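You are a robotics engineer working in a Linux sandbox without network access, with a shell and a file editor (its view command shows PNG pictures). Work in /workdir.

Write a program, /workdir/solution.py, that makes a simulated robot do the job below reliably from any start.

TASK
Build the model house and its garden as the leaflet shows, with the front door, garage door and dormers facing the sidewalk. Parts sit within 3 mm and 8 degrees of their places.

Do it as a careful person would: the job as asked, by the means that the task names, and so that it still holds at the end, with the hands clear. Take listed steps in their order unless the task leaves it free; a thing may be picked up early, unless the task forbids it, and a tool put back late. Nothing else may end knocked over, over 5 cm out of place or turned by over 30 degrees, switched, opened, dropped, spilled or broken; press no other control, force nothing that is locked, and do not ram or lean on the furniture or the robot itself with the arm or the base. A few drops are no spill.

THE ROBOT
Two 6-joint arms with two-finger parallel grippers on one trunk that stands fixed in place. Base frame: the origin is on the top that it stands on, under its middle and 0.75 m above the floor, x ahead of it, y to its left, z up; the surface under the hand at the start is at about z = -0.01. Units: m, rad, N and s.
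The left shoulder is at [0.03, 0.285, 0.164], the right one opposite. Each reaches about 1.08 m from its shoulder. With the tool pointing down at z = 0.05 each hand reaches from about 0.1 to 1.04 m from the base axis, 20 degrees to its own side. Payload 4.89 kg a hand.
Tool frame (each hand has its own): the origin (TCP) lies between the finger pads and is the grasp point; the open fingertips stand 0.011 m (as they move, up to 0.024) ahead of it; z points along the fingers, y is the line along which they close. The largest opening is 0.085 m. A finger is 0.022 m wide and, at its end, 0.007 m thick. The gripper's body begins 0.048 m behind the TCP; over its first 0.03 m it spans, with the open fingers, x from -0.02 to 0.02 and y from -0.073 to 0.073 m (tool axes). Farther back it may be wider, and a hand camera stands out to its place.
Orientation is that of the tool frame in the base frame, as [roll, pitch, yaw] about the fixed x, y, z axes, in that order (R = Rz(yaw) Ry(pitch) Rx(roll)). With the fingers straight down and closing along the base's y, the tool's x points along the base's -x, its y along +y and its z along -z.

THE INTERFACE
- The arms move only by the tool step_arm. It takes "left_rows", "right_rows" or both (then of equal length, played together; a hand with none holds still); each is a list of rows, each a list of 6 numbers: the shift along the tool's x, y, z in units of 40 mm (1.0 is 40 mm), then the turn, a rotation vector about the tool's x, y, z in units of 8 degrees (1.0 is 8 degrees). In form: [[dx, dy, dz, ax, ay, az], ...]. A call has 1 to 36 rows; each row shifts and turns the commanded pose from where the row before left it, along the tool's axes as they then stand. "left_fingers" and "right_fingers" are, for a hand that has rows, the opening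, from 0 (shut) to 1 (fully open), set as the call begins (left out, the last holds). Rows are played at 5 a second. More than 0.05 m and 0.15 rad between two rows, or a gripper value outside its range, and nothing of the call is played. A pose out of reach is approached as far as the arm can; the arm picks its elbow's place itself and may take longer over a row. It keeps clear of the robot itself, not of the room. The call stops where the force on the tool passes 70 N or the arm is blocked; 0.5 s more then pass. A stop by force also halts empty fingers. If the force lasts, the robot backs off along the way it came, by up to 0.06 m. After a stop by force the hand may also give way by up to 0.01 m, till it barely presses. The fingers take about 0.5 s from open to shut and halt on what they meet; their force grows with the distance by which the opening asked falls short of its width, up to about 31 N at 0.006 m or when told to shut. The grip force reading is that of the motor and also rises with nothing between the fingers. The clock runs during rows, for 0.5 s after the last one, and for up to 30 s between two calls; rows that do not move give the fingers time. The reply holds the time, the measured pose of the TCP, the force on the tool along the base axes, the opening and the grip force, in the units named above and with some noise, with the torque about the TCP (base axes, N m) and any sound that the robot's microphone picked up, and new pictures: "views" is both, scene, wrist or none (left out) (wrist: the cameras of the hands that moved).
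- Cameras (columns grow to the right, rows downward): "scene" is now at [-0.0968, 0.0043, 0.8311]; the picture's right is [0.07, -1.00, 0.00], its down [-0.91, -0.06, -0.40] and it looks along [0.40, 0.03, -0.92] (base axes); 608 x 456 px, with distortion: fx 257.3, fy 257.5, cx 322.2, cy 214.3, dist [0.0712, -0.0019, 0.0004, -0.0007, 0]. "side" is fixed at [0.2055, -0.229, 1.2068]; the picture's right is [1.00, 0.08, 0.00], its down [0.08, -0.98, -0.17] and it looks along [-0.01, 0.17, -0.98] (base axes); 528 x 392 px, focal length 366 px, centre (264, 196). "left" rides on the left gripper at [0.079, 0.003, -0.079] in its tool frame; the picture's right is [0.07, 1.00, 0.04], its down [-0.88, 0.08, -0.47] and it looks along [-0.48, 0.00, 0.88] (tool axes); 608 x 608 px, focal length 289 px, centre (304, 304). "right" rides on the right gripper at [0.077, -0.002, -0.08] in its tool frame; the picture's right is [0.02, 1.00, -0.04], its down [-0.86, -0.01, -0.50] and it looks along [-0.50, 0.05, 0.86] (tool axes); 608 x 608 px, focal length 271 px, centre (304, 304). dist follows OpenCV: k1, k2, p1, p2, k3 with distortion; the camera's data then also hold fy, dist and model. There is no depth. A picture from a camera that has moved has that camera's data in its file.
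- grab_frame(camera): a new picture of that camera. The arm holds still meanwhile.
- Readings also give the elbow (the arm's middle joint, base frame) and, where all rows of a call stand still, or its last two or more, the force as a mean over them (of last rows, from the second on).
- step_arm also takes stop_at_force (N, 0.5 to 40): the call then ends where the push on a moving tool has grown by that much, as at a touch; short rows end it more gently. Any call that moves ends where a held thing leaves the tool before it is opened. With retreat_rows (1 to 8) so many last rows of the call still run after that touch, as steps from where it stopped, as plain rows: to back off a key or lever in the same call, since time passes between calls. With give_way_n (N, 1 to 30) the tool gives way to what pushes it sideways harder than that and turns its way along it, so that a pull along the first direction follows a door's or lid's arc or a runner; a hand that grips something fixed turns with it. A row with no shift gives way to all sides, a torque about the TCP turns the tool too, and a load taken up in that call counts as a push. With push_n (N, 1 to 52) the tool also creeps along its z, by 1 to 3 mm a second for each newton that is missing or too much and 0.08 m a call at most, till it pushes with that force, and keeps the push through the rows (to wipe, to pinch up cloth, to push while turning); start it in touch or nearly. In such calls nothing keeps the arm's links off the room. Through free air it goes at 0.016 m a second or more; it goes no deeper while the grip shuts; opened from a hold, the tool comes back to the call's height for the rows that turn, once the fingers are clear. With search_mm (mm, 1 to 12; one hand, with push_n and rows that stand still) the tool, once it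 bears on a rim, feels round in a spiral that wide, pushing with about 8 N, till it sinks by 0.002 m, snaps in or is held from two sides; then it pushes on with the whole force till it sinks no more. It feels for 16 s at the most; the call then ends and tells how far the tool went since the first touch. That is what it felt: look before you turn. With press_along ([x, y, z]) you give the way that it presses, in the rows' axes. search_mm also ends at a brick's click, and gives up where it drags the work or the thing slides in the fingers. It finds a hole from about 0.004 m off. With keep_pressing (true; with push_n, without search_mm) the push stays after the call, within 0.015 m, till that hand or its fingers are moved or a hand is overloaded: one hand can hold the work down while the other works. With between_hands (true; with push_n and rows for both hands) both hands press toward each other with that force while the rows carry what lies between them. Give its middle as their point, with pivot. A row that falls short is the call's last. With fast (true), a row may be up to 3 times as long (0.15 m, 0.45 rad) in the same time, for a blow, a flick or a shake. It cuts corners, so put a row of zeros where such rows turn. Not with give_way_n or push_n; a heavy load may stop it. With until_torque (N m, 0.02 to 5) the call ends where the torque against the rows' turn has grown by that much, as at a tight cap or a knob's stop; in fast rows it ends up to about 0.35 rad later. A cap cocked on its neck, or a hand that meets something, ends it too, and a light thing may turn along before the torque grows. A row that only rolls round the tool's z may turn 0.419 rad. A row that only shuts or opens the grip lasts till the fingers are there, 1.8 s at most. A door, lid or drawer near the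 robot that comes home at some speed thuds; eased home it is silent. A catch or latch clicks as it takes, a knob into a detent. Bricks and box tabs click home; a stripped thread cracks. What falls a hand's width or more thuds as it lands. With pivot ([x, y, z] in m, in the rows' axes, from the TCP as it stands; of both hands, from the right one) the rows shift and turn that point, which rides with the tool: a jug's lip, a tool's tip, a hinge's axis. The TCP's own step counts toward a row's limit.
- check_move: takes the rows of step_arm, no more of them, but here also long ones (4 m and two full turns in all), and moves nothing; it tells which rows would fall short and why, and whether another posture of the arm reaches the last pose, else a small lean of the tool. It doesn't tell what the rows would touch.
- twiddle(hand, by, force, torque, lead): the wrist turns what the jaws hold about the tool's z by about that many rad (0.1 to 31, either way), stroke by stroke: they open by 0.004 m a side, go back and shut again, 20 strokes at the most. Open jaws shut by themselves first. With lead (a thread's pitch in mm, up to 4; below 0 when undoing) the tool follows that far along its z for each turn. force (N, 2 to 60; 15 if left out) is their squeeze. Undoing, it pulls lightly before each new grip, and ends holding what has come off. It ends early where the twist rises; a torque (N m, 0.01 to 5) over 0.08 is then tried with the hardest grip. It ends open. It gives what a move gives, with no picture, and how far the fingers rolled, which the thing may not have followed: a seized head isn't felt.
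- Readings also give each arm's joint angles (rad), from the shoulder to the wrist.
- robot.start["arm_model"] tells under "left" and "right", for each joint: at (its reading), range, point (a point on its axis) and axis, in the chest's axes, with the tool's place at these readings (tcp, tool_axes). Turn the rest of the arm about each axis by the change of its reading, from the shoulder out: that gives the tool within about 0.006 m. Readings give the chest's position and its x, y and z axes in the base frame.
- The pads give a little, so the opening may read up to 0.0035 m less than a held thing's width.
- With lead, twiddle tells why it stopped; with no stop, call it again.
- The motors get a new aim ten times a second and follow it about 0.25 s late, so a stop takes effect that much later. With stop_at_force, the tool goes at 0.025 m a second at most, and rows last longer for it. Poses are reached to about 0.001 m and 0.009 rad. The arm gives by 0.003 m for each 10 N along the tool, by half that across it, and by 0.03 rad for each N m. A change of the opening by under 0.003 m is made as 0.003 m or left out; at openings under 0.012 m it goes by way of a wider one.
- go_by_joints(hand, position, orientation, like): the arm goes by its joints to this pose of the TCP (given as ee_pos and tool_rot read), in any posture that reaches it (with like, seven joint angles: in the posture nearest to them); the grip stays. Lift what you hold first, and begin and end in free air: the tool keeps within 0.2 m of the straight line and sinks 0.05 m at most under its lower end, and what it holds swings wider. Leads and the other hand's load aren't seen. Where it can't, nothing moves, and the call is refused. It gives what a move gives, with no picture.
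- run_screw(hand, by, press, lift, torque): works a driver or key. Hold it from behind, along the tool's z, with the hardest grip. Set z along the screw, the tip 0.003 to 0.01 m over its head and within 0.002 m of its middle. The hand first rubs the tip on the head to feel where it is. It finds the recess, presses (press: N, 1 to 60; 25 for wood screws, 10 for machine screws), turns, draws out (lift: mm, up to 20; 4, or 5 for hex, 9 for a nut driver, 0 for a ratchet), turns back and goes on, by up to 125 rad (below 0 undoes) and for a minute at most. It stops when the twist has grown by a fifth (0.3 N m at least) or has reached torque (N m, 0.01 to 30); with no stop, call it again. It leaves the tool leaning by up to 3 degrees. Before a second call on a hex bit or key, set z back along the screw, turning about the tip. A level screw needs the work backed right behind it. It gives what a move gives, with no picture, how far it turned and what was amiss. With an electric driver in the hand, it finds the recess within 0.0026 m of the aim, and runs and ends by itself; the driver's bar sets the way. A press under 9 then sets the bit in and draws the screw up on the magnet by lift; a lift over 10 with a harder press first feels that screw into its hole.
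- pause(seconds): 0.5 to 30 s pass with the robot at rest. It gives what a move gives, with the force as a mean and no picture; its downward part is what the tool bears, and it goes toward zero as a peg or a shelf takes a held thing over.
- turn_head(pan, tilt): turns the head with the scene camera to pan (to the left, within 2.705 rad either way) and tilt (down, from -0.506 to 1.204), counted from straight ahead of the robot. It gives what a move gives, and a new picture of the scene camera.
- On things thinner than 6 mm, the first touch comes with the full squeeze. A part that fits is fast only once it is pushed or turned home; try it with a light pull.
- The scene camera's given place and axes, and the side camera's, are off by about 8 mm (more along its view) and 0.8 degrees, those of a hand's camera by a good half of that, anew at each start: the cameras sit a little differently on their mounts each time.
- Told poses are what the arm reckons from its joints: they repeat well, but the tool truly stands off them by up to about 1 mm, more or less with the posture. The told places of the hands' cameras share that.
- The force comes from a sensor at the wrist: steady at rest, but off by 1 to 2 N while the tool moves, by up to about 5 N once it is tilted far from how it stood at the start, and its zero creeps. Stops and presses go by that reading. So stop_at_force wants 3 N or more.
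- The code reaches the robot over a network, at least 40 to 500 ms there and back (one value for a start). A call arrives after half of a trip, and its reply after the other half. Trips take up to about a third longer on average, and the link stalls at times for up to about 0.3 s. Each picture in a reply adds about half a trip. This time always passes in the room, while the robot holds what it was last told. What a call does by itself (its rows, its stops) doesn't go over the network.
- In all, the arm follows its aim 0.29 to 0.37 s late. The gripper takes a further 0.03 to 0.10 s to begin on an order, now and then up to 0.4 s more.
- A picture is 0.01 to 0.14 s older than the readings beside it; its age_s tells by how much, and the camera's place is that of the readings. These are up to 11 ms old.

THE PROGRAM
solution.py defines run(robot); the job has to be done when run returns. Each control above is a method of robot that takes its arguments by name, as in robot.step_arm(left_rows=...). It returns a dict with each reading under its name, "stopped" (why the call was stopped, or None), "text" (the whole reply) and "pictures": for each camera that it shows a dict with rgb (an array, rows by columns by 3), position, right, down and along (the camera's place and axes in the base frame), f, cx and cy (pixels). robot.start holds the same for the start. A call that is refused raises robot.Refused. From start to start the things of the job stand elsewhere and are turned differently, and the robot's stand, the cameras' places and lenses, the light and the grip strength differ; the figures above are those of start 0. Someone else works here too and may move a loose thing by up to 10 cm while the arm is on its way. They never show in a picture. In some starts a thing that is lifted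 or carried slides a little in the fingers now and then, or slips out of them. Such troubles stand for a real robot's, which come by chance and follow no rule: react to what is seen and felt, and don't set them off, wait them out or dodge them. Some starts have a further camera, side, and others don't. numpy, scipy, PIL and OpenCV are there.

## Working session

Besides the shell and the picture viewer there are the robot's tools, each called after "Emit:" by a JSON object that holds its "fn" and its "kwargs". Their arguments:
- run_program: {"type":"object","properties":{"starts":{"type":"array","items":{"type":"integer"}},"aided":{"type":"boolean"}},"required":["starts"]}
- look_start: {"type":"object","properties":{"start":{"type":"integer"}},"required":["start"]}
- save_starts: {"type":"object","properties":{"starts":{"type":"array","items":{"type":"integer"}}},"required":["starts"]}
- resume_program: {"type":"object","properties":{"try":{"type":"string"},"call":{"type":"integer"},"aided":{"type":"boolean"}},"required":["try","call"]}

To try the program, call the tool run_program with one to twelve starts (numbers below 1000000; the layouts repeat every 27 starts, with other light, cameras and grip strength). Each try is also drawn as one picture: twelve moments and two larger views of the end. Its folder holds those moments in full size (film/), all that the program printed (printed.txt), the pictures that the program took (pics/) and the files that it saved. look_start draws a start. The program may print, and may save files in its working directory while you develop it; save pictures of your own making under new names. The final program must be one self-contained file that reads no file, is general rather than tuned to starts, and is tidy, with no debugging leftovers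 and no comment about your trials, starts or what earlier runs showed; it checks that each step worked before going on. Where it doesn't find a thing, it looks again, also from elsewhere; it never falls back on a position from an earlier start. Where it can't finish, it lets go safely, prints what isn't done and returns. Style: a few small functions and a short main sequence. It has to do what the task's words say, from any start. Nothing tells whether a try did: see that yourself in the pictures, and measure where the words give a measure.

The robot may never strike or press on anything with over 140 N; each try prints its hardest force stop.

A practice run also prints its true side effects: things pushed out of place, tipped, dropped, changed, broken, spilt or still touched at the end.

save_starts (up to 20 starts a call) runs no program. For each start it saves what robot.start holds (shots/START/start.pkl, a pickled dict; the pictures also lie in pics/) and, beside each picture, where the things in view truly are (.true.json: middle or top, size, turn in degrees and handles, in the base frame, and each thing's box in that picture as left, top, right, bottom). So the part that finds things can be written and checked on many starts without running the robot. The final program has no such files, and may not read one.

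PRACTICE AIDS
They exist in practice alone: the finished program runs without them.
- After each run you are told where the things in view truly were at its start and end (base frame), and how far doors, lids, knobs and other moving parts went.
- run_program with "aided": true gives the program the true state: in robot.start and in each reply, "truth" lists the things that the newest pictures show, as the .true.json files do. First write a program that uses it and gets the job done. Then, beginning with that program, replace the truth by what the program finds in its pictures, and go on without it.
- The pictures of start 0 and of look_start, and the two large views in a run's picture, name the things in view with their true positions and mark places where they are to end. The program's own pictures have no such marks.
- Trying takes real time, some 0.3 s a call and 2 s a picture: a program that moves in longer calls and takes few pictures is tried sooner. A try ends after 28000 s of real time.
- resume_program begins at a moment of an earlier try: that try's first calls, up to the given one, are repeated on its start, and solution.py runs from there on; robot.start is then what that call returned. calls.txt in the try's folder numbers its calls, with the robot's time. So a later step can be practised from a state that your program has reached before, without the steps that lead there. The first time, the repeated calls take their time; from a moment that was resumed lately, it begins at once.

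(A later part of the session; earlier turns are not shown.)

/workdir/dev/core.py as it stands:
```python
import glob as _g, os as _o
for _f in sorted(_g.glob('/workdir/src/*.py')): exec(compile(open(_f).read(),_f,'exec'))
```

```bash
cd /workdir; cat src/d_vision.py src/e_finding.py
```

```text
# -------------------------------------------------------- measuring in pictures


@dataclass(eq=False)
class Thing:
    """A shape in the room; its pose holds the scale from the shape's mm to metres."""
    shape: Shape
    T: np.ndarray
    score: float = 0.0
    step: Step = None

    @property
    def middle(self):
        return apply(self.T, self.shape.middle)

    @property
    def top(self):
        return np.r_[self.middle[:2], apply(self.T, self.shape.corners)[:, 2].max()]


@dataclass(eq=False)
class View:
    """A hand camera's picture, the camera's pose, and where the robot isn't in the way."""
    image: np.ndarray
    T: np.ndarray
    f: float
    centre: np.ndarray
    free: np.ndarray

    @property
    def eye(self):
        return place_of(self.T)

    def pixels(self, points):
        q = (points - self.eye) @ self.T[:3, :3]
        return q[..., :2] / np.maximum(q[..., 2:], 1e-4) * self.f + self.centre

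    def rays(self, pixels):
        q = (pixels - self.centre) / self.f
        return unit(np.concatenate([q, np.ones_like(q[..., :1])], -1) @ self.T[:3, :3].T)

    def shows(self, points):
        return lookup(self.free, self.pixels(points))


def some(items, count):
    return items[np.unique(np.linspace(0, len(items) - 1, min(count, len(items))).astype(int))]


def lookup(image, pixels):
    """The nearest pixels' values; those of the border for places outside."""
    u = np.clip(pixels[..., 0] + 0.5, 0, image.shape[1] - 1).astype(int)
    v = np.clip(pixels[..., 1] + 0.5, 0, image.shape[0] - 1).astype(int)
    return image[v, u]


def hidden_by(things, view, points, grown=-0.15):
    hidden = np.zeros(len(points), bool)
    for thing in things:
        back = inv(thing.T)
        hidden |= thing.shape.hides(apply(back, view.eye), apply(back, points), grown)
    return hidden


def without(view, things):
    """The view with the things blanked out."""
    free = view.free.astype(np.uint8)
    for thing in things:
        for points in thing.shape.solids:
            points = apply(thing.T, points)
            points = points[(points - view.eye) @ view.T[:3, 2] > 0.01]
            if len(points):
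                cv2.fillConvexPoly(free, cv2.convexHull(view.pixels(points).astype(np.int32)), 0)
    return replace(view, free=cv2.erode(free, None, iterations=3) > 0)


def expected_edges(shape, T, view, others=()):
    """The shape's edge points in sight: their numbers, places, pixels and normals in the picture."""
    k = shape.edges_from(apply(inv(T), view.eye))
    k = k[view.shows(apply(T, shape.edges[k]))]
    k = k[~hidden_by(others, view, apply(T, shape.edges[k]))]
    points = apply(T, shape.edges[k])
    pixels = view.pixels(points)
    along = unit(view.pixels(apply(T, shape.edges[k] + 0.1 * shape.along[k])) - pixels)
    return k, points, pixels, along[:, ::-1] * (-1, 1)


def nearest_edges(view, pixels, normals, reach):
    """How far along each normal the picture has an edge, and how clear it is (0 to 1)."""
    if not len(pixels):
        return np.zeros((2, 0))
    steps = np.arange(-reach - 1.5, reach + 1.6, 0.5)
    line = pixels[:, None] + steps[:, None] * normals[:, None]
    along = (normals[:, ::-1] * (-1, 1))[:, None]
    profile = np.mean([cv2.remap(view.image, (line + k * along).astype(np.float32), None, cv2.INTER_LINEAR,
                                 borderMode=cv2.BORDER_REPLICATE) for k in (-1.5, 0, 1.5)], 0)
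    slope = norm(profile[:, 3:] - profile[:, :-3], axis=2)
    before, middle, after = slope[:, :-2], slope[:, 1:-1], slope[:, 2:]
    offsets = steps[1:-4] + 0.75
    peaks = (middle >= before) & (middle > after)
    best = np.argmax(peaks * np.sqrt(middle) * np.exp(-0.8 * (offsets / reach) ** 2), 1)
    a, b, c, found = (v[np.arange(len(best)), best] for v in (before, middle, after, peaks))
    fine = np.clip(0.5 * (c - a) / np.maximum(2 * b - a - c, 1e-6), -0.5, 0.5)
    return offsets[best] + 0.5 * fine, found * b ** 2 / (b ** 2 + 12 ** 2)


def adjust(scene, spread, reaches):
    """Finds the numbers x for which the (shape, pose, view, others) of scene(x) match their pictures.

    They start from zero, and spread tells how far each is likely to be off."""
    x = np.zeros(len(spread))
    for reach in reaches:
        found = []
        for shape, T, view, others in scene(x * spread):
            k, _, pixels, normals = expected_edges(shape, T, view, others)
            found.append((shape.edges[k], pixels, normals, *nearest_edges(view, pixels, normals, reach)))
        slopes = np.transpose([np.concatenate([
            dot(view.pixels(apply(T, at)) - pixels, normals) * 1e4
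            for (_, T, view, _), (at, pixels, normals, *_) in zip(scene((x + 1e-4 * e) * spread), found)])
            for e in np.eye(len(x))])
        gaps, clear = (np.concatenate([f[i] for f in found]) for i in (3, 4))
        step = 0 * x
        for slack in (reach / 1.5, reach / 2, reach / 3, reach / 3):
            weighted = slopes.T * clear / (1 + ((gaps - slopes @ step) / slack) ** 2) ** 2
            step = np.linalg.solve(weighted @ slopes + np.eye(len(x)), weighted @ gaps - x)
        x += step
    return x * spread


def fitted(thing, views, spread, reaches=(4, 3, 2), others=(), axes=np.eye(3)):
    """The thing moved to match the views; spread is for its shift and turn in these axes, and its size."""
    def moved(x):
        motion = nudge(np.r_[axes @ x[:3], axes @ x[3:6]], thing.middle)
        return motion @ thing.T @ pose(axes=np.eye(3) * (1 + sum(x[6:])))

    def sights(x):
        T = moved(x)
        return [(thing.shape, T, view, others) for view in views]

    found = Thing(thing.shape, moved(adjust(sights, np.array(spread), reaches)))
    return replace(found, score=likeness(found, views, others))


def colour_match(seen, paint):
    """How well colours agree (0 to 1), allowing for light and shade."""
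    ratio = np.log((seen / TABLE_SHADE + 0.1) / (np.asarray(paint, np.float32) + 0.1))
    light = ratio @ np.full(3, 1 / 3, np.float32)
    tint = dot(ratio, ratio) - 3 * light ** 2
    return 1 / (1 + (light / 0.35) ** 2 + tint / 0.12 ** 2)


def colours_seen(thing, view, others=(), count=200):
    shape, eye = thing.shape, apply(inv(thing.T), view.eye)
    k = some(np.flatnonzero(dot(shape.outward, unit(eye - shape.skin)) > 0.25), count)
    k = k[view.shows(apply(thing.T, shape.skin[k]))]
    k = k[~hidden_by([thing, *others], view, apply(thing.T, shape.skin[k]))]
    light = 0.65 + 0.35 * np.maximum(shape.outward[k] @ axes_of(thing.T)[2], 0)
    return colour_match(lookup(view.image, view.pixels(apply(thing.T, shape.skin[k]))), shape.colours[k] * light[:, None])


def edges_seen(thing, view, others=()):
    gaps, clear = nearest_edges(view, *expected_edges(thing.shape, thing.T, view, others)[2:], 2)
    return clear / (1 + (gaps / (0.6 + 0.0004 * view.f / norm(view.eye - thing.middle))) ** 4)


def likeness(thing, views, others=()):
    """How well the thing's edges and colours show in the views (0 to 1)."""
    edges, colours = [np.concatenate([[0] * 4, *(seen(thing, view, others) for view in views)]).mean()
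                      for seen in (edges_seen, colours_seen)]
    return edges * min(1, colours / 0.5)


def in_green(view):
    """The view with nothing but the lawn's colour in it."""
    red, green, blue = np.moveaxis(view.image, -1, 0)
    lawn = np.clip((green - np.maximum(red, blue)) / (green + 15) * 6, 0, 1) * 100
    return replace(view, image=np.dstack([cv2.GaussianBlur(lawn, (0, 0), 1)] * 3))


# ------------------------------------------------------- finding things in views

BARS = heading(np.arange(6) * 30 * DEG).astype(np.float32)
ON_TABLE, ANYHOW = (0.004, 0.004, 0, 0, 0, 0.15), (0.004, 0.004, 0.004, 0.15, 0.15, 0.15)
SHIFTS, TURNS = [(6.5, 0), (-6.5, 0), (3, 1), (-3, -1), (0, 3), (0, -3)], [(0, 0, 90), (0, 0, 180)]
FOUND, STILL_THERE = 0.5, 0.33


def plan_view(view, origin, cell, size, sight):
    """The view laid flat on a level grid: colours, edges along the BARS and upright edges, and a weight."""
    x, y = np.meshgrid(*(np.float32(origin[i] - view.eye[i] + np.arange(2 * size[i]) * cell / 2) for i in (0, 1)),
                       indexing="ij")
    offsets = np.dstack([x, y, np.full_like(x, origin[2] - view.eye[2])])
    pixels = view.pixels(view.eye + offsets).astype(np.float32)
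    flat = cv2.remap(view.image, pixels, None, cv2.INTER_LINEAR, borderMode=cv2.BORDER_REPLICATE)
    dx, dy = (cv2.Sobel(flat, -1, *order, scale=0.25) for order in ((0, 1), (1, 0)))
    xx, xy, yy = dot(dx, dx), dot(dx, dy), dot(dy, dy)
    signs = [flat]
    for a, b in (*BARS[:, :2], np.moveaxis(unit(offsets[..., :2]), -1, 0)):
        across = np.maximum(2 * (b * b * xx - 2 * a * b * xy + a * a * yy) - xx - yy, 0)
        signs.append(cv2.dilate(cv2.blur(across / (xx + yy + 20 ** 2), (3, 3)), None))
    weight = lookup(view.free, pixels[::2, ::2]) / (1 + (norm(offsets[::2, ::2], axis=2) / sight) ** 6)
    return np.dstack([sign[::2, ::2] for sign in (*signs, np.ones_like(x))]) * weight[..., None]


def telling_points(shape, rest):
    """Some of the edge and skin points that show in most views from above."""
    eyes = apply(inv(rest), [Z, *(Z + 0.5 * heading(np.arange(5) * 72 * DEG))])
    edges = np.sort(np.concatenate([shape.edges_from(eye) for eye in eyes]))
    shown = sum(~shape.hides(eye, shape.skin) & (shape.outward @ unit(eyes[0]) > 0.1) for eye in eyes)
    return some(edges, 71), some(np.flatnonzero(shown > 2), 31)


class Layers:
    """Views laid over one another on level planes above the table; what lies in a plane is sharp there."""

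    def __init__(self, views, region, cell=0.0025, sight=0.35):
        self.origin, self.cell, self.maps = region.min(0), cell, {}
        self.size = (np.ptp(region, axis=0)[:2] / cell).astype(int) + 1
        outline = cv2.convexHull(((region - self.origin)[:, 1::-1] / cell).astype(np.int32))
        self.inside = cv2.fillConvexPoly(np.zeros(self.size, np.uint8), outline, 1)
        self.layers = np.zeros((int(0.04 / cell), *self.size, 11), np.float32)
        for view in views:
            flat, eye = plan_view(view, self.origin, cell, self.size, sight), (view.eye - self.origin) / cell
            for level, layer in enumerate(self.layers):
                grow = eye[2] / (eye[2] - 2 * level)
                warp = np.c_[np.eye(2) * grow, eye[1::-1] * (1 - grow)]
                layer += cv2.warpAffine(flat, warp, self.size[::-1], flags=cv2.WARP_INVERSE_MAP)
        self.layers /= self.layers[..., 10:] + np.float32([0.02] * 3 + [0.7] * 8)

    def sign_of(self, level, sign):
        """Where a level shows an edge of a given direction (its number) or a colour."""
        if (level, sign) not in self.maps:
            layer = self.layers[min(level, len(self.layers) - 1)]
            found = colour_match(layer[..., :3], sign) if isinstance(sign, tuple) else layer[..., 3 + sign]
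            self.maps[level, sign] = np.pad(found, 60)
        return self.maps[level, sign]

    def share(self, points, signs):
        cells = np.rint(points / self.cell / (1, 1, 2)).astype(int)
        return sum(self.sign_of(level, sign)[60 + i:, 60 + j:][:self.size[0], :self.size[1]]
                   for (i, j, level), sign in zip(cells, signs)) / len(cells)

    def agreement(self, shape, T, edges, skin):
        directions = abs(shape.along[edges] @ axes_of(T).T @ np.vstack([BARS, Z]).T).argmax(1)
        return (self.share(apply(T, shape.edges[edges]), directions)
                * self.share(apply(T, shape.skin[skin]), map(tuple, shape.colours[skin])))

    def guesses(self, shape, rest, count):
        """The likeliest places of a shape that rests on the table in a given way."""
        points = telling_points(shape, rest)
        ways = len(shape.turns) if abs(axes_of(rest)[2, 2]) > 0.99 else 1
        steps = int(min(12 + 0.005 * shape.radius / self.cell, 150) / ways) + 1
        poses = [pose(axes=turn(k * 360 * DEG / ways / steps * Z)) @ rest for k in range(steps)]
        scores = np.array([self.agreement(shape, T, *points) for T in poses])
        best = scores.max(0) * self.inside
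        peaks = np.argwhere((best == ndimage.maximum_filter(best, 9)) & (best > 0.5 * best.max()))
        self.maps.clear()
        return [Thing(shape, pose(self.origin + self.cell * np.array([i, j, 0])) @ poses[scores[:, i, j].argmax()])
                for i, j in sorted(peaks, key=lambda peak: -best[tuple(peak)])[:count]]


def best_views(views, point, count, others=()):
    views = [view for view in views if view.shows(point) and not hidden_by(others, view, point[None])[0]]
    return sorted(views, key=lambda view: norm(view.eye - point))[:count]


def checked(guess, views, others, hops=SHIFTS + TURNS, spread=ON_TABLE):
    """The guess fitted to the views, hopping on while a place or turn close by shows better."""
    def settled(thing, along=0, across=0, angle=0):
        x = thing.T[:3, 0] * (X + Y)
        hop = nudge(np.r_[along * x + across * np.cross(Z, x), angle * DEG * Z], thing.middle)
        return fitted(replace(thing, T=hop @ thing.T), views, spread, others=others)

    views = best_views(views, guess.top, 7, others)
    best, last = settled(guess) if views else replace(guess, score=0), STILL_THERE
    while best.score > last + 0.004:
        last, best = best.score, max([best, *(settled(best, *hop) for hop in hops)], key=lambda thing: thing.score)
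    return best


def located(guess, views, others, hops=SHIFTS + TURNS):
    """The guess fitted as resting on a level top, unless it shows much better as leaning on something."""
    level = checked(guess, views, others, hops)
    rough = fitted(level, best_views(views, guess.top, 7, others) or views[:1], ANYHOW, (10, 8, 6, 5), others)
    tilted = checked(rough, views, others, [], ANYHOW)
    return tilted if tilted.score > 1.15 * level.score else level


def overlap(a, b):
    core = apply(inv(b.T) @ a.T, 0.6 * some(a.shape.points, 300) + 0.4 * a.shape.middle)
    return any(((core @ normals.T - offsets).max(1) < 1).mean() > 0.03 for normals, offsets in b.shape.planes)


@cache
def rests(shape):
    """The poses in which a shape can rest on a level top, the upright one first."""
    hull, middle, downs = ConvexHull(shape.corners).equations, shape.skin.mean(0), [-Z]
    for *down, offset in hull:
        foot = middle - np.multiply(down, middle @ down + offset)
        if (hull @ np.r_[foot, 1]).max() < 1e-6 and (apply(shape.turns, downs) @ down).max() < 0.97:
            downs.append(down)
    poses = [pose(axes=Rotation.align_vectors(-Z, down)[0].as_matrix()) @ pose(-shape.middle) for down in downs]
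    return [raised(T, -apply(T, shape.corners)[:, 2].min()) for T in poses]


def on_level(shapes, scale, views, region, known, upright):
    """Fitted guesses at the shapes on a level region, beside the things that are known."""
    in_the_way = [thing for thing in known if thing.top[2] > region[0, 2] + 0.008]
    layers = Layers([without(view, in_the_way) for view in views], region)
    return [(checked if upright else located)(guess, views, known)
            for shape in dict.fromkeys(shapes) for rest in rests(shape)[:1 if upright else None]
            for guess in layers.guesses(shape, pose(axes=np.eye(3) * scale) @ rest, 6)]


def near_seat(step, seat, views, known):
    """Fitted guesses at a part that sits in its seat, or askew on the rim."""
    leans = [0 * X, *(0.25 * heading(np.arange(4) * 90 * DEG))]
    poses = [np.eye(4), *(pose(share * step.depth * Z, turn(lean)) for share in (0.3, 0.65, 1) for lean in leans)]
    return [located(Thing(step.shape, seat @ T), views, known, []) for T in poses]


def sits(thing, seat):
    """Whether a part is down in a seat, and the right way round."""
    off = apply(thing.T @ thing.shape.turns, thing.shape.corners) - apply(seat, thing.shape.corners)
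    return thing.score > STILL_THERE and (abs(off) < (0.0038, 0.0038, 0.0022)).all((1, 2)).any()


def find_leaflet(views, table):
    """Searches the strip behind the plate for the leaflet, whose size is its own."""
    views = best_views(views, apply(table, (70, 240, 70)), 6)
    tries = [Thing(LEAFLET, table @ pose((x, y, 0), np.eye(3) * size))
             for x in range(-80, 81, 8) for y in (180, 200, 220) for size in (0.92, 0.97, 1.02, 1.07)]
    leaflet = max(tries, key=lambda thing: np.concatenate([colours_seen(thing, view, count=500) for view in views]).mean())
    return fitted(leaflet, views, (0.01, 0.01, 0.002, 0, 0, 0.05, 0.04), (14, 10, 7, 5, 3, 2))
```

```bash
cd /workdir; cat src/f_robot.py; cat dev/t_log.py dev/rep.py dev/sm.py
```

```text
# ----------------------------------------------------------------- the robot
# Its links and hands are pictured as balls: x, y, z and radius.

OPEN = 0.085


def strung(a, b, radius, count):
    middles = np.linspace(a, b, count, axis=-2)
    return np.concatenate([middles, np.full_like(middles[..., :1], radius)], -1)


def stuffed(low, high, radius):
    """Balls that fill a box."""
    lines = [np.linspace(a + 0.8 * radius, b - 0.8 * radius, int((b - a) / (1.6 * radius) + 0.8))
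             for a, b in zip(low, high)]
    return np.array(list(product(*lines, [radius])))


def fingertips(width):
    """How far the fingertips stand ahead of the TCP."""
    return np.sqrt(0.0575 ** 2 - (width / 2 - 0.0057) ** 2) - 0.033


@cache
def hand_balls(width):
    y, z = 500 * width, 1000 * fingertips(width)
    finger = np.vstack([
        stuffed((-11, y, z - 3.2), (11, y + 7, z), 2), stuffed((-11, y + 1, z - 22), (11, y + 8, z - 3), 4.5),
        stuffed((-11, y + 1, z - 40), (11, y + 14, z - 21), 5),
        stuffed((-14, y + 1, z - 57), (14, y + 33, z - 41), 9),
        *[strung((x, y + 7.5, z - 46), (x, 13, -77), 9, 5) for x in (-12, 12)],
        strung((0, y + 24, z - 54), (0, 54 + y / 6, -65 - y / 2), 14, 3)])
    body = [*[strung((0, side, -92), (0, side, -150), 36, 3) for side in (-10, 10)],
            stuffed((-32, -18, -72), (32, 18, -51), 8),
            strung((85, 0, -92), (45, 0, -125), 20, 3), strung((-50, -10, -105), (-50, 10, -105), 20, 2)]
    return np.vstack([finger, finger * (1, -1, 1, 1), *body]) / 1000


def placed(T, balls):
    middles = apply(T, balls[:, :3])
    return np.concatenate([middles, np.broadcast_to(balls[:, 3:], middles[..., :1].shape)], -1)


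def gap_between(a, b):
    """The least gap between two sets of balls, for each of many postures."""
    p, q = a[..., :3], b[..., :3]
    squares = dot(p, p)[..., None] + dot(q, q)[..., None, :] - 2 * p @ np.swapaxes(q, -1, -2)
    return (np.sqrt(abs(squares)) - a[..., 3:] - b[..., None, :, 3]).min((-1, -2))


def behind(balls, eye, rays, slack):
    """Which of the rays from the eye pass one of the balls within the slack."""
    sight, radius = balls[:, :3] - eye, balls[:, 3] + slack
    apart = norm(sight, axis=1) > radius + 0.015
    return (rays @ sight[apart].T > np.sqrt((dot(sight, sight) - radius ** 2)[apart])).any(-1)


def camera_pose(picture):
    axes = np.c_[picture["right"], picture["down"], picture["along"]]
    return pose(picture["position"], Rotation.from_matrix(axes).as_matrix())


class Arm:
    """One arm: its last readings, what it can reach, and its moves and pictures."""

    def __init__(self, robot, name):
        self.robot, self.name, self.other, self.barred = robot, name, None, []
        self.frame, self.opening, self.held, self.hold = np.eye(4), OPEN, None, None
        self.shoulder = np.add(robot.start["chest position"], robot.start["arm_model"][name]["point"][0])
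        self.side = np.sign(self.shoulder[1])
        away = 140 * DEG * self.side
        self.parked = pose(self.shoulder + 0.48 * heading(away) + 0.19 * Z, turn(away * Z) @ DOWN)
        self.read(robot.start)
        self.camera = robot.start["pictures"][name]
        self.mount = inv(self.T) @ camera_pose(self.camera)
        self.lens, self.slack, self.white = np.eye(4), 0.008, None

    def read(self, reply):
        name = self.name
        axes = Rotation.from_euler("xyz", reply[name + "_tool_rot"]).as_matrix()
        self.T, self.width = self.frame @ pose(reply[name + "_ee_pos"], axes), reply[name + "_width"]
        if self.held:
            self.held.T = self.T @ self.hold

    def wrist(self, place, z):
        """The wrist's middle, the direction of the elbow's axis and that of the wrist's second axis."""
        middle = place - 0.242 * z
        x, y, _ = np.moveaxis(middle - self.shoulder, -1, 0)
        across = heading(np.arctan2(y, x) + self.side * np.arcsin(np.minimum(0.134 / np.hypot(x, y), 1)) + 90 * DEG)
        return middle, across, unit(np.cross(z, across))

    def links(self, T):
        """The balls of base and upper arm, of the forearm and of the wrist, and whether T is in reach."""
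        z, shoulder = T[..., :3, 2], self.shoulder + 0 * place_of(T)
        middle, across, axis = self.wrist(place_of(T), z)
        end, inward, ahead = middle - 0.1 * axis, -self.side * across, np.cross(across, Z)
        out, up = dot(end - shoulder, ahead), (end - shoulder)[..., 2]
        span = np.hypot(out, up)
        lean = np.arctan2(out, up) - np.arccos(np.clip((0.425 ** 2 - 0.392 ** 2 + span ** 2) / (0.85 * span), -1, 1))
        elbow = shoulder + 0.425 * (np.sin(lean)[..., None] * ahead + np.cos(lean)[..., None] * Z)
        upper = [strung(shoulder - 0.14 * Z, shoulder + 0.02 * Z, 0.062, 5),
                 strung(shoulder + 0.04 * inward, shoulder + 0.158 * inward, 0.062, 4),
                 strung(shoulder + 0.138 * inward, elbow + 0.138 * inward, 0.053, 12)]
        fore = [strung(elbow + 0.027 * inward, elbow + 0.147 * inward, 0.06, 3),
                strung(elbow + 0.007 * inward, end - 0.127 * inward, 0.042, 10)]
        wrist = [strung(end - 0.147 * inward, end, 0.042, 5), strung(end, middle + 0.01 * axis, 0.042, 4),
                 strung(middle - 0.02 * z, middle + 0.1 * z, 0.042, 4)]
        reached = (span < 0.805) & (out > 0.05) & (dot(middle - shoulder, ahead) > 0.08)
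        reached &= (abs(dot(z, across)) < 0.88) & (abs(self.bearings(T)[..., 6]) < 3)
        reached &= (ahead[..., 0] > 0) | (self.side * ahead[..., 1] > 0.22)
        return *(np.concatenate(group, -2) for group in (upper, fore, wrist)), reached

    def balls(self, T):
        return np.concatenate([*self.links(T)[:3], placed(T, hand_balls(self.width))], -2)

    def can_take(self, poses, spare=0.0):
        """Which of the poses the arm reaches without coming close to itself or the other arm."""
        upper, fore, wrist, fine = self.links(poses)
        hand = placed(poses, np.array([(0, 0, -0.11, 0.05), (0.085, 0, -0.092, 0.022), (-0.05, 0, -0.1, 0.025),
                                       *product([0], (-0.05, 0.05), (-0.075, -0.04, -0.005), [0.025])]))
        other = np.vstack(self.other.links(self.other.parked)[:2])
        for T in self.barred:
            fine &= norm((poses - T) * (1, 1, 1, 10), axis=(1, 2)) > 0.3
        for a, b, least in ((wrist, upper, 0.046), (hand, upper, 0.034), (hand, fore, 0.03),
                            (wrist, other, 0.035), (hand, other, 0.03), (fore, other, 0.035)):
            fine[fine] = gap_between(a[fine], b if b is other else b[fine]) > least + spare
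        return fine

    def bearings(self, T):
        """A pose as angle, distance and height from the shoulder, direction of the fingers, and roll."""
        x, y, height = np.moveaxis(place_of(T) - self.shoulder, -1, 0)
        angle, z = np.arctan2(y, x), T[..., :3, 2]
        axis = self.wrist(place_of(T), z)[2]
        return np.stack([angle, np.hypot(x, y), height, dot(z, heading(angle)), dot(z, heading(angle + 90 * DEG)),
                         z[..., 2], np.arctan2(dot(axis, T[..., :3, 1]), -dot(axis, T[..., :3, 0]))], -1)

    def poses_at(self, bearings):
        angle, distance, height, out, aside, up, roll = bearings.T[..., None]
        ahead = heading(angle[:, 0])
        place = self.shoulder + distance * ahead + height * Z
        z = unit(out * ahead + aside * np.cross(Z, ahead) + up * Z)
        axis = self.wrist(place, z)[2]
        x = -axis * np.cos(roll) - np.cross(z, axis) * np.sin(roll)
        return pose(place, np.stack([x, np.cross(z, x), z], -1))

    def way(self, stops, stride):
        """Poses at most a stride apart, from here through the stops, easing into each."""
        poses = [self.T]
        for a, b in pairwise(self.bearings(np.array([self.T, *stops]))):
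            rough = self.poses_at(np.linspace(a, b, 21))
            hops = inv(rough[:-1]) @ rough[1:]
            count = int(20 * max(norm(place_of(hops), axis=1).max(), norm(turn_of(hops), axis=1).max() / 3) / stride) + 1
            shares = np.convolve(np.ones(count), (0.25, 0.5, 0.25)).cumsum() / count
            poses += list(self.poses_at(a + np.outer(shares, b - a)))
        return np.array(poses)

    def move(self, *stops, stride=0.047, opening=None, wait=0, **guards):
        """Moves through the stops, then stands for some rows; tells why the move was cut short, if it was."""
        poses = self.way(stops, stride)
        rows = [[*place_of(hop) / 0.04, *turn_of(hop) / (8 * DEG)] for hop in inv(poses[:-1]) @ poses[1:]]
        rows = np.array(rows + [[0] * 6] * wait, float)
        if opening is not None:
            self.opening = float(np.clip(opening, 0.0005, OPEN))
            guards[self.name + "_fingers"] = self.opening / OPEN
        for first in range(0, len(rows), 36):
            reply = self.robot.step_arm(**{self.name + "_rows": rows[first:first + 36].tolist()}, **guards)
            self.read(reply)
            if self.held and (self.width < self.opening + 0.0006 or "left the tool" in str(reply["stopped"])):
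                self.held = None
                raise Setback("a part slipped out of the fingers")
            if reply["stopped"]:
                return reply["stopped"]
        return None

    def blank_view(self, T, balls):
        """A view without a picture, free wherever the balls don't cover it."""
        view = View(None, T, self.camera["f"], np.array([self.camera["cx"], self.camera["cy"]]) - 0.5, None)
        rows, columns = self.camera["rgb"].shape[:2]
        rays = view.rays(np.dstack(np.meshgrid(np.arange(0.5, columns, 2), np.arange(0.5, rows, 2))))
        slack = np.where(balls[:, 3] > 0.04, 0.016, self.slack)
        covered = np.array([behind(balls, view.eye, row, slack) for row in rays]).repeat(2, 0).repeat(2, 1)
        return replace(view, free=ndimage.binary_erosion(~covered[:rows, :columns], iterations=2))

    def look(self):
        """A new view, tinted so that the table, which fills most of the first one, is grey."""
        picture = self.robot.grab_frame(camera=self.name)["pictures"][self.name]
        self.T = self.frame @ camera_pose(picture) @ inv(self.mount)
        image = cv2.GaussianBlur(picture["rgb"].astype(np.float32), (0, 0), 0.6)
        robot = np.vstack([self.balls(self.T), self.other.balls(self.other.T)])
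        view = self.blank_view(self.T @ self.mount @ self.lens, robot)
        if self.white is None:
            self.white = np.percentile(image[view.free], 65, axis=0).astype(np.float32)
        return replace(view, image=image * (TABLE_SHADE / self.white))

# ---- dev logging
import pickle, time, traceback
np.set_printoptions(precision=4,suppress=True,linewidth=220)
def say(*a): print('[%.0f]'%time.process_time(),*a,file=open('log.txt','a'))
class Recorder:
    def __init__(s,robot):
        s.robot=robot;s.start=robot.start;s.Refused=robot.Refused;s.n=0;s.f=open('calls.pkl','wb');s.keep('start',{},robot.start)
    def keep(s,name,kw,o):
        o=dict(o);o['pictures']={k:dict(p,rgb=cv2.imencode('.png',p['rgb'])[1]) for k,p in o.get('pictures',{}).items() if k in('left','right')}
        pickle.dump((name,kw,o),s.f);s.f.flush()
    def __getattr__(s,name):
        def call(**kw):
            o=getattr(s.robot,name)(**kw);s.n+=1;s.keep(name,kw,o);s.last=o
            if name=='step_arm':
                h='left' if 'left_rows' in kw else 'right'
                say('  #%d'%s.n,h,len(kw[h+'_rows']),'t',o['time'],o[h+'_ee_pos'],'F',o[h+'_force'],'w',o[h+'_width'],o['stopped'] or '',{k:v for k,v in o.items() if k not in s.start and 'allow a turn' not in k and 'mean' not in k} or '')
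            else: say('  #%d'%s.n,name,kw)
            return o
        return call
def nm(t): return [k for k,v in globals().items() if v is t.shape][0]
def tell(thing,seen,tag='again'):
    say(tag, nm(thing), thing.step is not None, seen.score, (seen.middle - thing.middle)@axes_of(thing.T) * 1e3, turn_of(seen.T @ inv(thing.T)) / DEG);return seen
def snapshot(scene):
    scene.arms[0].robot.keep('state',dict(things=[[(nm(t),t.T) for t in g] for g in (scene.fixed,scene.built,scene.loose)],steps=[t.step and t.step.name for t in scene.built],frame=scene.arms[0].frame,lens=[a.lens for a in scene.arms],white=[a.white for a in scene.arms],table=scene.table,scale=scene.scale,top=scene.top),{})
_run=run
def run(robot):
    try: _run(Recorder(robot))
    except Exception as e: say(traceback.format_exc());print('CRASH',repr(e))
"""replay of a recorded build"""
from rec import *
core.say=lambda *a:0;core.tell=lambda a,b,c=0:b;core.nm=nm=lambda t:nameof(t.shape)
class Rep(Rec):
    def __init__(s,run):
        super().__init__(run);s.states=[i for i,c in enumerate(s.C) if c[0]=='state']
        s.num={};n=0
        for i,c in enumerate(s.C):
            if c[0] not in('start','state'): n+=1;s.num[n]=i
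    def load(s,k):
        i=s.states[k];d=s.C[i][1];sc=s.scene
        sc.fixed,sc.built,sc.loose=[[Thing(getattr(core,n),T) for n,T in g] for g in d['things']]
        for t,n in zip(sc.built[1:],d.get('steps',[0])[1:]): t.step=[x for x in STEPS if x.name==n][0]
        sc.table,sc.scale,sc.top,sc.unknown=d['table'],d['scale'],d['top'],0
        for a,l,w in zip(sc.arms,d['lens'],d['white']): a.lens,a.white,a.slack,a.held=l,w,0,None
        sc.arms[0].frame=d.get('frame',np.eye(4))
        for t in sc.things(): t.score=1
        end=(s.states+[1e9])[k%len(s.states)+1]
        j=i
        while 'left_ee_pos' not in s.C[j][2]: j-=1
        for a in sc.arms: a.read(s.C[j][2])
        return d,[p for p in s.pics if i<p<end]
    def at(s,n):
        """load the last state before call n"""
        return s.load(max(k for k,i in enumerate(s.states) if i<s.num[n]))
    def views(s,a,b): return [s.view(i) for i in s.pics if s.num[a]<=i<=s.num[b]]
    def path(s,n):
        i=s.num[n];kw=s.C[i][1];h='left' if 'left_rows' in kw else 'right';a=s.A[h];j=i-1
        while 'left_ee_pos' not in s.C[j][2]: j-=1
        for b in s.A.values(): b.read(s.C[j][2])
        P=[a.T]
        for r in np.array(kw[h+'_rows']): P.append(P[-1]@pose(r[:3]*.04,turn(r[3:]*8*DEG)))
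        a.read(s.C[i][2]);return a,np.array(P)
"""sm.py run-number: one-paragraph summary per start"""
import sys,glob,re
for f in sorted(glob.glob(f'/workdir/runs/{sys.argv[1]}*/log.txt')):
    out=[];n=''
    for l in open(f):
        l=re.sub(r'^\[\d+\] ','',l).replace('np.float64','').replace('array','');w=l.split()
        if not w: continue
        if w[0][0]=='#':
            n=w[0]
            if 'heard' in l: out.append(n+':'+l.split("'heard': ")[1][:14].strip())
        elif w[0]=='=====': out.append('|'+''.join(x[:3] for x in w[1:]))
        elif w[0]=='TOUCH':
            k=w.index('left',2)
            if w[k-1]!='0': out.append('%.1f'%float(w[k+1]))
        elif w[:2]==['hold','SLID']:
            v=[float(x) for x in re.findall(r'-?\d+\.\d*',l)]
            if abs(v[10])>1 or abs(v[12])>2: out.append('s(%.0f,%.0fd)'%(v[10],v[12]))
        elif w[0] in('SETBACK','STRUCK','SHIFT','seated','Traceback','FAULT'): out.append('<%s %s>'%(n,l.strip()[:44]))
        elif w[0]=='hover' and float(w[1])<.45: out.append('hov%.2f'%float(w[1]))
        elif w[0] in('released','again') and float(w[3])<.42: out.append('%s:%s%.2f'%(w[0][:3],w[1][:5],float(w[3])))
        elif w[0]=='found' and (any('|' in o for o in out) or float(w[2])<.58): out.append('<found %s %.2f up%s>'%(w[1],float(w[2]),re.findall(r'-?\d+\.\d*',l)[-1][:5]))
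        elif w[0]=='plate' and float(w[3] if w[1]!='guess' else w[2])<(.7 if w[1]!='guess' else .45): out.append(l.strip()[:20])
    print(f.split('/')[3],' '.join(out),'\n')
```

```bash
cd /workdir/dev; cat rec.py | head -60; for s in 2 7 4; do echo == $s; grep -v '  #' ../runs/012_start$s/log.txt | cut -c1-170 | head -40; done
```

```text
from geo import *
import core,time,os,sys,glob,json
NAMES={'brick ground floor':'GROUND_FLOOR','upper floor':'UPPER_FLOOR','main roof':'MAIN_ROOF','dormer':'DORMER','chimney':'CHIMNEY','brick garage':'GARAGE','garage roof':'GARAGE_ROOF','porch deck':'DECK','porch roof':'PORCH_ROOF','porch column':'COLUMN','round model tree':'ROUND_TREE','model cypress':'CYPRESS','model hedge':'HEDGE','picket fence':'FENCE'}
def nameof(s): return [k for k,v in vars(core).items() if v is s][0]
def calls(run):
    with open(f'/workdir/runs/{run}/calls.pkl','rb') as f:
        while True:
            try: yield pickle.load(f)
            except EOFError: return
def dec(o): return dict(o,pictures={k:dict(p,rgb=cv2.imdecode(p['rgb'],1)) for k,p in o['pictures'].items()})
class Rec:
    def __init__(s,run):
        s.run=run;s.C=list(calls(run));s.start=dec(s.C[0][2]);s.scene=Scene(s);s.A={a.name:a for a in s.scene.arms}
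        s.pics=[i for i,c in enumerate(s.C) if c[0]=='grab_frame'];s.layout=int(run.split('start')[1])%27
    def grab_frame(s,camera): return dec(s.C[s.i][2])
    def hand(s,i): return s.A[s.C[i][1]['camera']]
    def view(s,i):
        s.i=j=i
        while 'left_ee_pos' not in s.C[j][2]: j-=1
        for a in s.A.values(): a.read(s.C[j][2])
        return s.hand(i).look()
    def room(s):
        todo=list(s.pics)
        def circle(scene,arm,plate):
            for k in range(7):
                if s.hand(todo[0]) is arm: yield s.view(todo.pop(0))
        keep=core.reach,core.travel,core.circle_plate
        core.reach=lambda *a,**k:0;core.travel=lambda *a,**k:s.view(todo.pop(0));core.circle_plate=circle
        take_in_room(s.scene);core.reach,core.travel,core.circle_plate=keep;s.rest=todo;return s.scene
    def truth(s):
        out={}
        for f in glob.glob(f'/workdir/shots/{s.layout}/pics/*.true.json'):
            for t in json.load(open(f))['things']: out[t['name'],tuple(t['centre'])]=t
        return [Thing(getattr(core,NAMES[t['name']]),pose((*t['centre'][:2],s.scene.table),turn(t['yaw']*DEG*Z)*s.scene.scale)) for t in out.values()]
def paint(v,things,others=()):
    im=np.clip(v.image*1.15,0,255).astype('u1');im[~v.free]//=2
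    for t in things:
        for q in expected_edges(t.shape,t.T,v,[o for o in others if o is not t])[2]: cv2.circle(im,tuple((q*16).astype(int)),6,(255,0,255),-1,cv2.LINE_AA,4)
    return im[::-1,::-1]
== 2
[1] plate guess 0.4412075
[3] plate left 7 0.7955697107825387 92.69539707978372
[5] plate right 7 0.8475945429342491 92.57885641408514
[5] arms differ [-0.5553  0.0937  0.1674]
[34] found ROUND_TREE 0.8528505336118309 [ 421.5639 -320.6912   24.1704] [0. 0. 1.]
[34] found RACK 0.8354669374226545 [ 486.2637 -252.7088    1.4886] [0. 0. 1.]
[34] found ROUND_TREE 0.7947076265045506 [ 640.3088 -283.9992   24.1704] [0. 0. 1.]
[34] found CYPRESS 0.7540562156504647 [469.7553   3.3667  34.3541] [0. 0. 1.]
[34] found DECK 0.7318859651098517 [ 653.619  -218.4301    0.5628] [0. 0. 1.]
[34] found GARAGE 0.7111715523198678 [411.0316 418.8183  12.9221] [0. 0. 1.]
[34] found UPPER_FLOOR 0.7095953883654115 [123.2492 189.7289  11.9963] [0. 0. 1.]
[34] found CHIMNEY 0.6655661807344457 [ 400.7455 -380.1676   11.6722] [0. 0. 1.]
[34] found GROUND_FLOOR 0.6514267588513694 [291.0093 329.7722  15.6994] [0. 0. 1.]
[34] found COLUMN 0.6454045566982258 [ 578.6969 -260.2129   12.9683] [0. 0. 1.]
[34] found MAIN_ROOF 0.6250018729803123 [546.2871 450.1334  11.2094] [0. 0. 1.]
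[34] found GARAGE_ROOF 0.6072716241355531 [ 324.5223 -366.8663    6.5804] [0. 0. 1.]
[34] found DORMER 0.5995347418501901 [ 325.3051 -281.5327    9.3578] [0. 0. 1.]
[34] found COLUMN 0.5736396473656689 [ 310.884  -205.06     12.9683] [0. 0. 1.]
[34] found DORMER 0.5536303283172677 [ 333.3879 -173.5547    9.3578] [0. 0. 1.]
[34] found PORCH_ROOF 0.545207804247419 [455.2017 349.4232   3.803 ] [0. 0. 1.]
[81] found HEDGE 0.8314232357919042 [264.0164   9.1938   1.4066] [-0.0263 -0.0356  0.999 ]
[98] again ROUND_TREE False 0.5922635282613685 [-0.2918 -0.4885  0.    ] [0.     0.     2.4277]
[98] again RACK False 0.6766330325968335 [ 0.1593 -0.4307  0.    ] [ 0.      0.     -0.1079]
[99] again ROUND_TREE False 0.618435884072939 [-0.0128 -0.9246  0.    ] [ 0.      0.     -0.2634]
[99] again CYPRESS False 0.7386324353446238 [0.2395 0.2899 0.    ] [ 0.      0.     -0.4253]
[99] again DECK False 0.546622128084859 [-0.1883 -0.8113  0.    ] [ 0.      0.     -0.1462]
[99] again GARAGE False 0.7082637615272701 [0.3264 0.4241 0.    ] [ 0.     0.    -0.008]
[99] again UPPER_FLOOR False 0.643251553778097 [ 0.1914 -0.3311  0.    ] [0.     0.     0.1066]
[100] again CHIMNEY False 0.6186909000856998 [-0.6061 -0.0542  0.    ] [ 0.      0.     -0.6673]
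[100] again GROUND_FLOOR False 0.6492315469167436 [0.2001 0.3418 0.    ] [ 0.      0.     -0.0822]
[100] again COLUMN False 0.45197603407692305 [-0.1269 -0.7186  0.    ] [0.     0.     2.7595]
[100] again MAIN_ROOF False 0.6261429615392431 [0.3453 0.4608 0.    ] [0.     0.     0.0518]
[101] again GARAGE_ROOF False 0.550912826417257 [-0.3841 -0.2808  0.    ] [ 0.      0.     -0.3061]
[101] again DORMER False 0.5817173764411038 [-0.5103  0.3785  0.    ] [ 0.      0.     -0.1846]
[101] again COLUMN False 0.5879340928971561 [-0.4091  0.0863  0.    ] [0.     0.     2.0258]
[101] again DORMER False 0.5117658113704133 [-0.0376  0.075   0.    ] [0.     0.     0.5122]
[101] again PORCH_ROOF False 0.5402085490447089 [-0.0606  0.3426  0.    ] [ 0.      0.     -0.2926]
[102] again HEDGE False 0.7699039911645329 [-0.371  -0.1766 -0.0161] [-0.     -0.     -1.3508]
[136] ===== porch deck
[137] SHIFT DORMER 0 right 0.12744739255751056
== 7
[1] plate guess 0.53705907
[3] plate left 7 0.8906124091070594 96.77827800917682
[4] plate right 7 0.9128305398941833 96.98550540784787
[5] arms differ [ 0.5195 -0.1045  1.067 ]
[37] found ROUND_TREE 0.8895574136587588 [ 217.8914 -291.5849   25.3659] [0. 0. 1.]
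[37] found DECK 0.8759334921145048 [ 564.7244 -433.877     0.6346] [0. 0. 1.]
[37] found ROUND_TREE 0.8594728800835559 [ 210.2428 -484.8381   25.3659] [0. 0. 1.]
[37] found CYPRESS 0.810806439839677 [ 150.6084 -227.9899   36.0343] [0. 0. 1.]
[37] found CHIMNEY 0.7897515144008243 [ 448.2128 -181.4989   12.2729] [0. 0. 1.]
[37] found GROUND_FLOOR 0.7843054299207421 [434.071  174.2007  16.4918] [0. 0. 1.]
[37] found RACK 0.7788694853591193 [ 427.6352 -411.6585    1.6045] [0. 0. 1.]
[37] found MAIN_ROOF 0.7718116686612699 [275.4243 237.1931  11.788 ] [0. 0. 1.]
[37] found GARAGE 0.7392480569738006 [479.3221 356.0526  13.5822] [0. 0. 1.]
[37] found UPPER_FLOOR 0.7230331127717418 [597.4643 243.8248  12.6123] [0. 0. 1.]
[37] found GARAGE_ROOF 0.7146331044608416 [334.7257 420.9798   6.9387] [0. 0. 1.]
[37] found DORMER 0.7113492541682949 [ 375.4554 -309.8906    9.8483] [0. 0. 1.]
[37] found DORMER 0.7070906325979014 [ 287.072  -299.5722    9.8483] [0. 0. 1.]
[37] found COLUMN 0.6964170654922505 [ 162.5771 -145.1694   13.6307] [0. 0. 1.]
[37] found COLUMN 0.6433419271905988 [ 235.2539 -565.8254   13.6307] [0. 0. 1.]
[37] found PORCH_ROOF 0.6371073421858138 [  80.1196 -239.0245    4.0291] [0. 0. 1.]
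[37] found FENCE 0.5793681101717088 [ 192.7335 -383.6461    5.4839] [0. 0. 1.]
[63] found HEDGE 0.8383773419159372 [273.2889 -92.0951   1.799 ] [0.0001 0.0349 0.9994]
[63] ===== porch deck
[65] SHIFT COLUMN 0 left 0.2186925957591549
[66] hover 0.5975940081029211 [-0.3436  0.1222  0.    ]
[66] gripped 0.5824890242664662 [0.2161 0.2025 0.0212] 10.8 10.3
[66] hold SLID (np.float64(0.56), array([-0.0104, -0.0089,  0.    ]), array([-0.    ,  0.    , -0.0014])) (np.float64(0.63), array([-0.0992, -0.3147, -0.087 ]), array([ 0
[68] again MAIN_ROOF False 0.7503026991662597 [ 0.6786 -0.0518  0.    ] [0.     0.     0.0178]
[68] again HEDGE False 0.8598849291725303 [ 1.0092 -0.5991  0.0208] [ 0.     -0.     -0.2547]
[68] STRUCK COLUMN
[68] found COLUMN 0.6565718852081023 [169.324  100.3399  13.6307] [0. 0. 1.]
[68] ===== porch deck
[70] SHIFT CYPRESS 0 left 0.4639245940693281
[70] hover 0.8684985895831043 [ 0.0169 -0.1291  0.    ]
[70] gripped 0.6773823129135268 [0.2852 0.3215 0.0776] 20.9 21.2
[70] hold SLID (np.float64(0.71), array([0.008, 0.01 , 0.   ]), array([-0.    ,  0.    ,  0.0008])) (np.float64(0.83), array([-0.009 ,  0.3451, -0.3495]), array([-0.6689,
[72] again MAIN_ROOF False 0.7082247419477771 [ 0.554  -0.0183  0.    ] [0.     0.     0.0692]
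[72] again HEDGE False 0.8335975049078493 [ 1.3938 -0.2782  0.0095] [-0.     -0.     -0.2656]
[72] again COLUMN False 0.7782031334194396 [0.2682 0.037  0.    ] [0.     0.     0.4058]
[72] STRUCK CYPRESS
== 4
[1] plate guess 0.62727875
[3] plate left 7 0.823856896322659 97.44199460016098
[5] plate right 7 0.8906871870182894 97.77933711069694
[5] arms differ [ 0.6851  0.7555 -0.379 ]
[35] found ROUND_TREE 0.8744628751284419 [384.9872 425.6078  30.7788] [0. 0. 1.]
[35] found ROUND_TREE 0.8370836683439398 [ 460.8993 -248.7663   30.7788] [0. 0. 1.]
[35] found CYPRESS 0.8146551602139415 [ 467.5523 -329.739    41.5345] [0. 0. 1.]
[35] found GROUND_FLOOR 0.795063030319373 [265.656  403.4692  21.832 ] [0. 0. 1.]
[35] found DECK 0.7882881302023347 [ 117.7058 -127.3153    5.8451] [0. 0. 1.]
[35] found GARAGE 0.7589977329679592 [ 318.7436 -319.5081   18.8986] [0. 0. 1.]
[35] found RACK 0.7389695133931524 [ 414.9855 -239.4439    6.8229] [0. 0. 1.]
[35] found HEDGE 0.709204230111013 [581.8449 533.6952   9.4629] [0. 0. 1.]
[35] found DORMER 0.665876683855047 [ 223.2295 -263.8305   15.1341] [0. 0. 1.]
[35] found CHIMNEY 0.662163361436742 [ 318.794  -256.4315   17.5786] [0. 0. 1.]
[35] found COLUMN 0.6379350154774052 [173.0559 -54.3076  18.9475] [0. 0. 1.]
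[35] found MAIN_ROOF 0.6298570475966593 [ 86.7997 273.8833  17.0897] [0. 0. 1.]
[35] found DORMER 0.6213088436138995 [ 301.2339 -185.1129   15.1341] [0. 0. 1.]
[35] found UPPER_FLOOR 0.6090579071974094 [527.3273 362.442   17.9208] [0. 0. 1.]
[35] found GARAGE_ROOF 0.6068796401939489 [  55.7092 -201.1928   12.2007] [0. 0. 1.]
[35] found COLUMN 0.6051895280360156 [ 593.731  -297.5354   18.9475] [0. 0. 1.]
[35] found FENCE 0.6030217484047821 [ 153.8316 -169.6779   10.734 ] [0. 0. 1.]
[35] found PORCH_ROOF 0.5796958780254878 [ 160.295  -281.2415    9.2673] [0. 0. 1.]
[35] ===== porch deck
[43] hover 0.6848108940458142 [-0.0453  0.8988  0.    ]
[43] gripped 0.596355698382258 [-0.2279  0.3174  0.0691] 29.3 29.3
[43] hold SLID (np.float64(0.59), array([ 0.0195, -0.0019,  0.    ]), array([ 0.    , -0.0001, -0.0225])) (np.float64(0.66), array([-0.0792, -0.0208,  0.6919]), array([ 0
[43] hold  (np.float64(0.63), array([-0.0306, -0.0305, -0.0004]), array([ 0.0005,  0.0001, -0.039 ])) (np.float64(0.64), array([-0.0639,  0.0379,  0.0586]), array([ 0.006
[43] TOUCH porch deck 0 left 10.5 off [ 0.5077  0.0284 10.2669] seat [-0.3002  0.0385 -0.8614] x [-0.9999 -0.0041  0.0116] aside [0. 0. 0.] left
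[44] hold  (np.float64(0.63), array([ 0.012 , -0.0009,  0.0001]), array([ 0.0001,  0.    , -0.0127])) (np.float64(0.63), array([-0.0173,  0.0231,  0.1235]), array([ 0.017
[44] TOUCH porch deck 1 left 0.01 off [-0.2802 -0.0902  0.0117] seat [-0.1111  0.0048 -0.8988] x [-0.9999 -0.0044  0.0115] aside [0. 0. 0.] left
[44] released DECK True 0.7286250886440456 [-0.9506  0.0683 -0.0549] [ 0.0113 -0.0009 -0.1795]
[44] ===== ground floor
[51] hover 0.8134930088979654 [ 0.0067 -0.4823  0.    ]
[51] gripped 0.8333989958611489 [-0.285   0.3311  0.0478] 52.6 52.8
[51] hold  (np.float64(0.8), array([ 0.0569, -0.0113,  0.0007]), array([-0.    , -0.    ,  0.0001])) (np.float64(0.81), array([ 0.1035, -0.0187, -0.0023]), array([0.0228,
[51] hold  (np.float64(0.87), array([-0.0196, -0.0012, -0.0003]), array([-0.0001, -0.    ,  0.0063])) (np.float64(0.77), array([-0.0045, -0.2319, -0.9877]), array([ 0.331
[51] TOUCH ground floor 0 left 11.11 off [ 0.2037 -0.2387 10.8675] seat [0.1221 0.007  0.0512] x [-0.9999  0.0051  0.0128] aside [0. 0. 0.] right
[52] hold  (np.float64(0.83), array([ 0.0244, -0.1065,  0.0006]), array([ 0.    , -0.0001, -0.015 ])) (np.float64(0.82), array([ 0.076 , -0.0123, -0.3188]), array([-0.113
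[52] TOUCH ground floor 1 left -0.34 off [-0.1695  0.3538 -0.3338] seat [0.1033 0.0486 0.1127] x [-1.      0.0043  0.003 ] aside [0. 0. 0.] right
[52] released GROUND_FLOOR True 0.9023748877829061 [-0.1147  0.4565  0.0834] [ 0.0051  0.0081 -0.0954]
```

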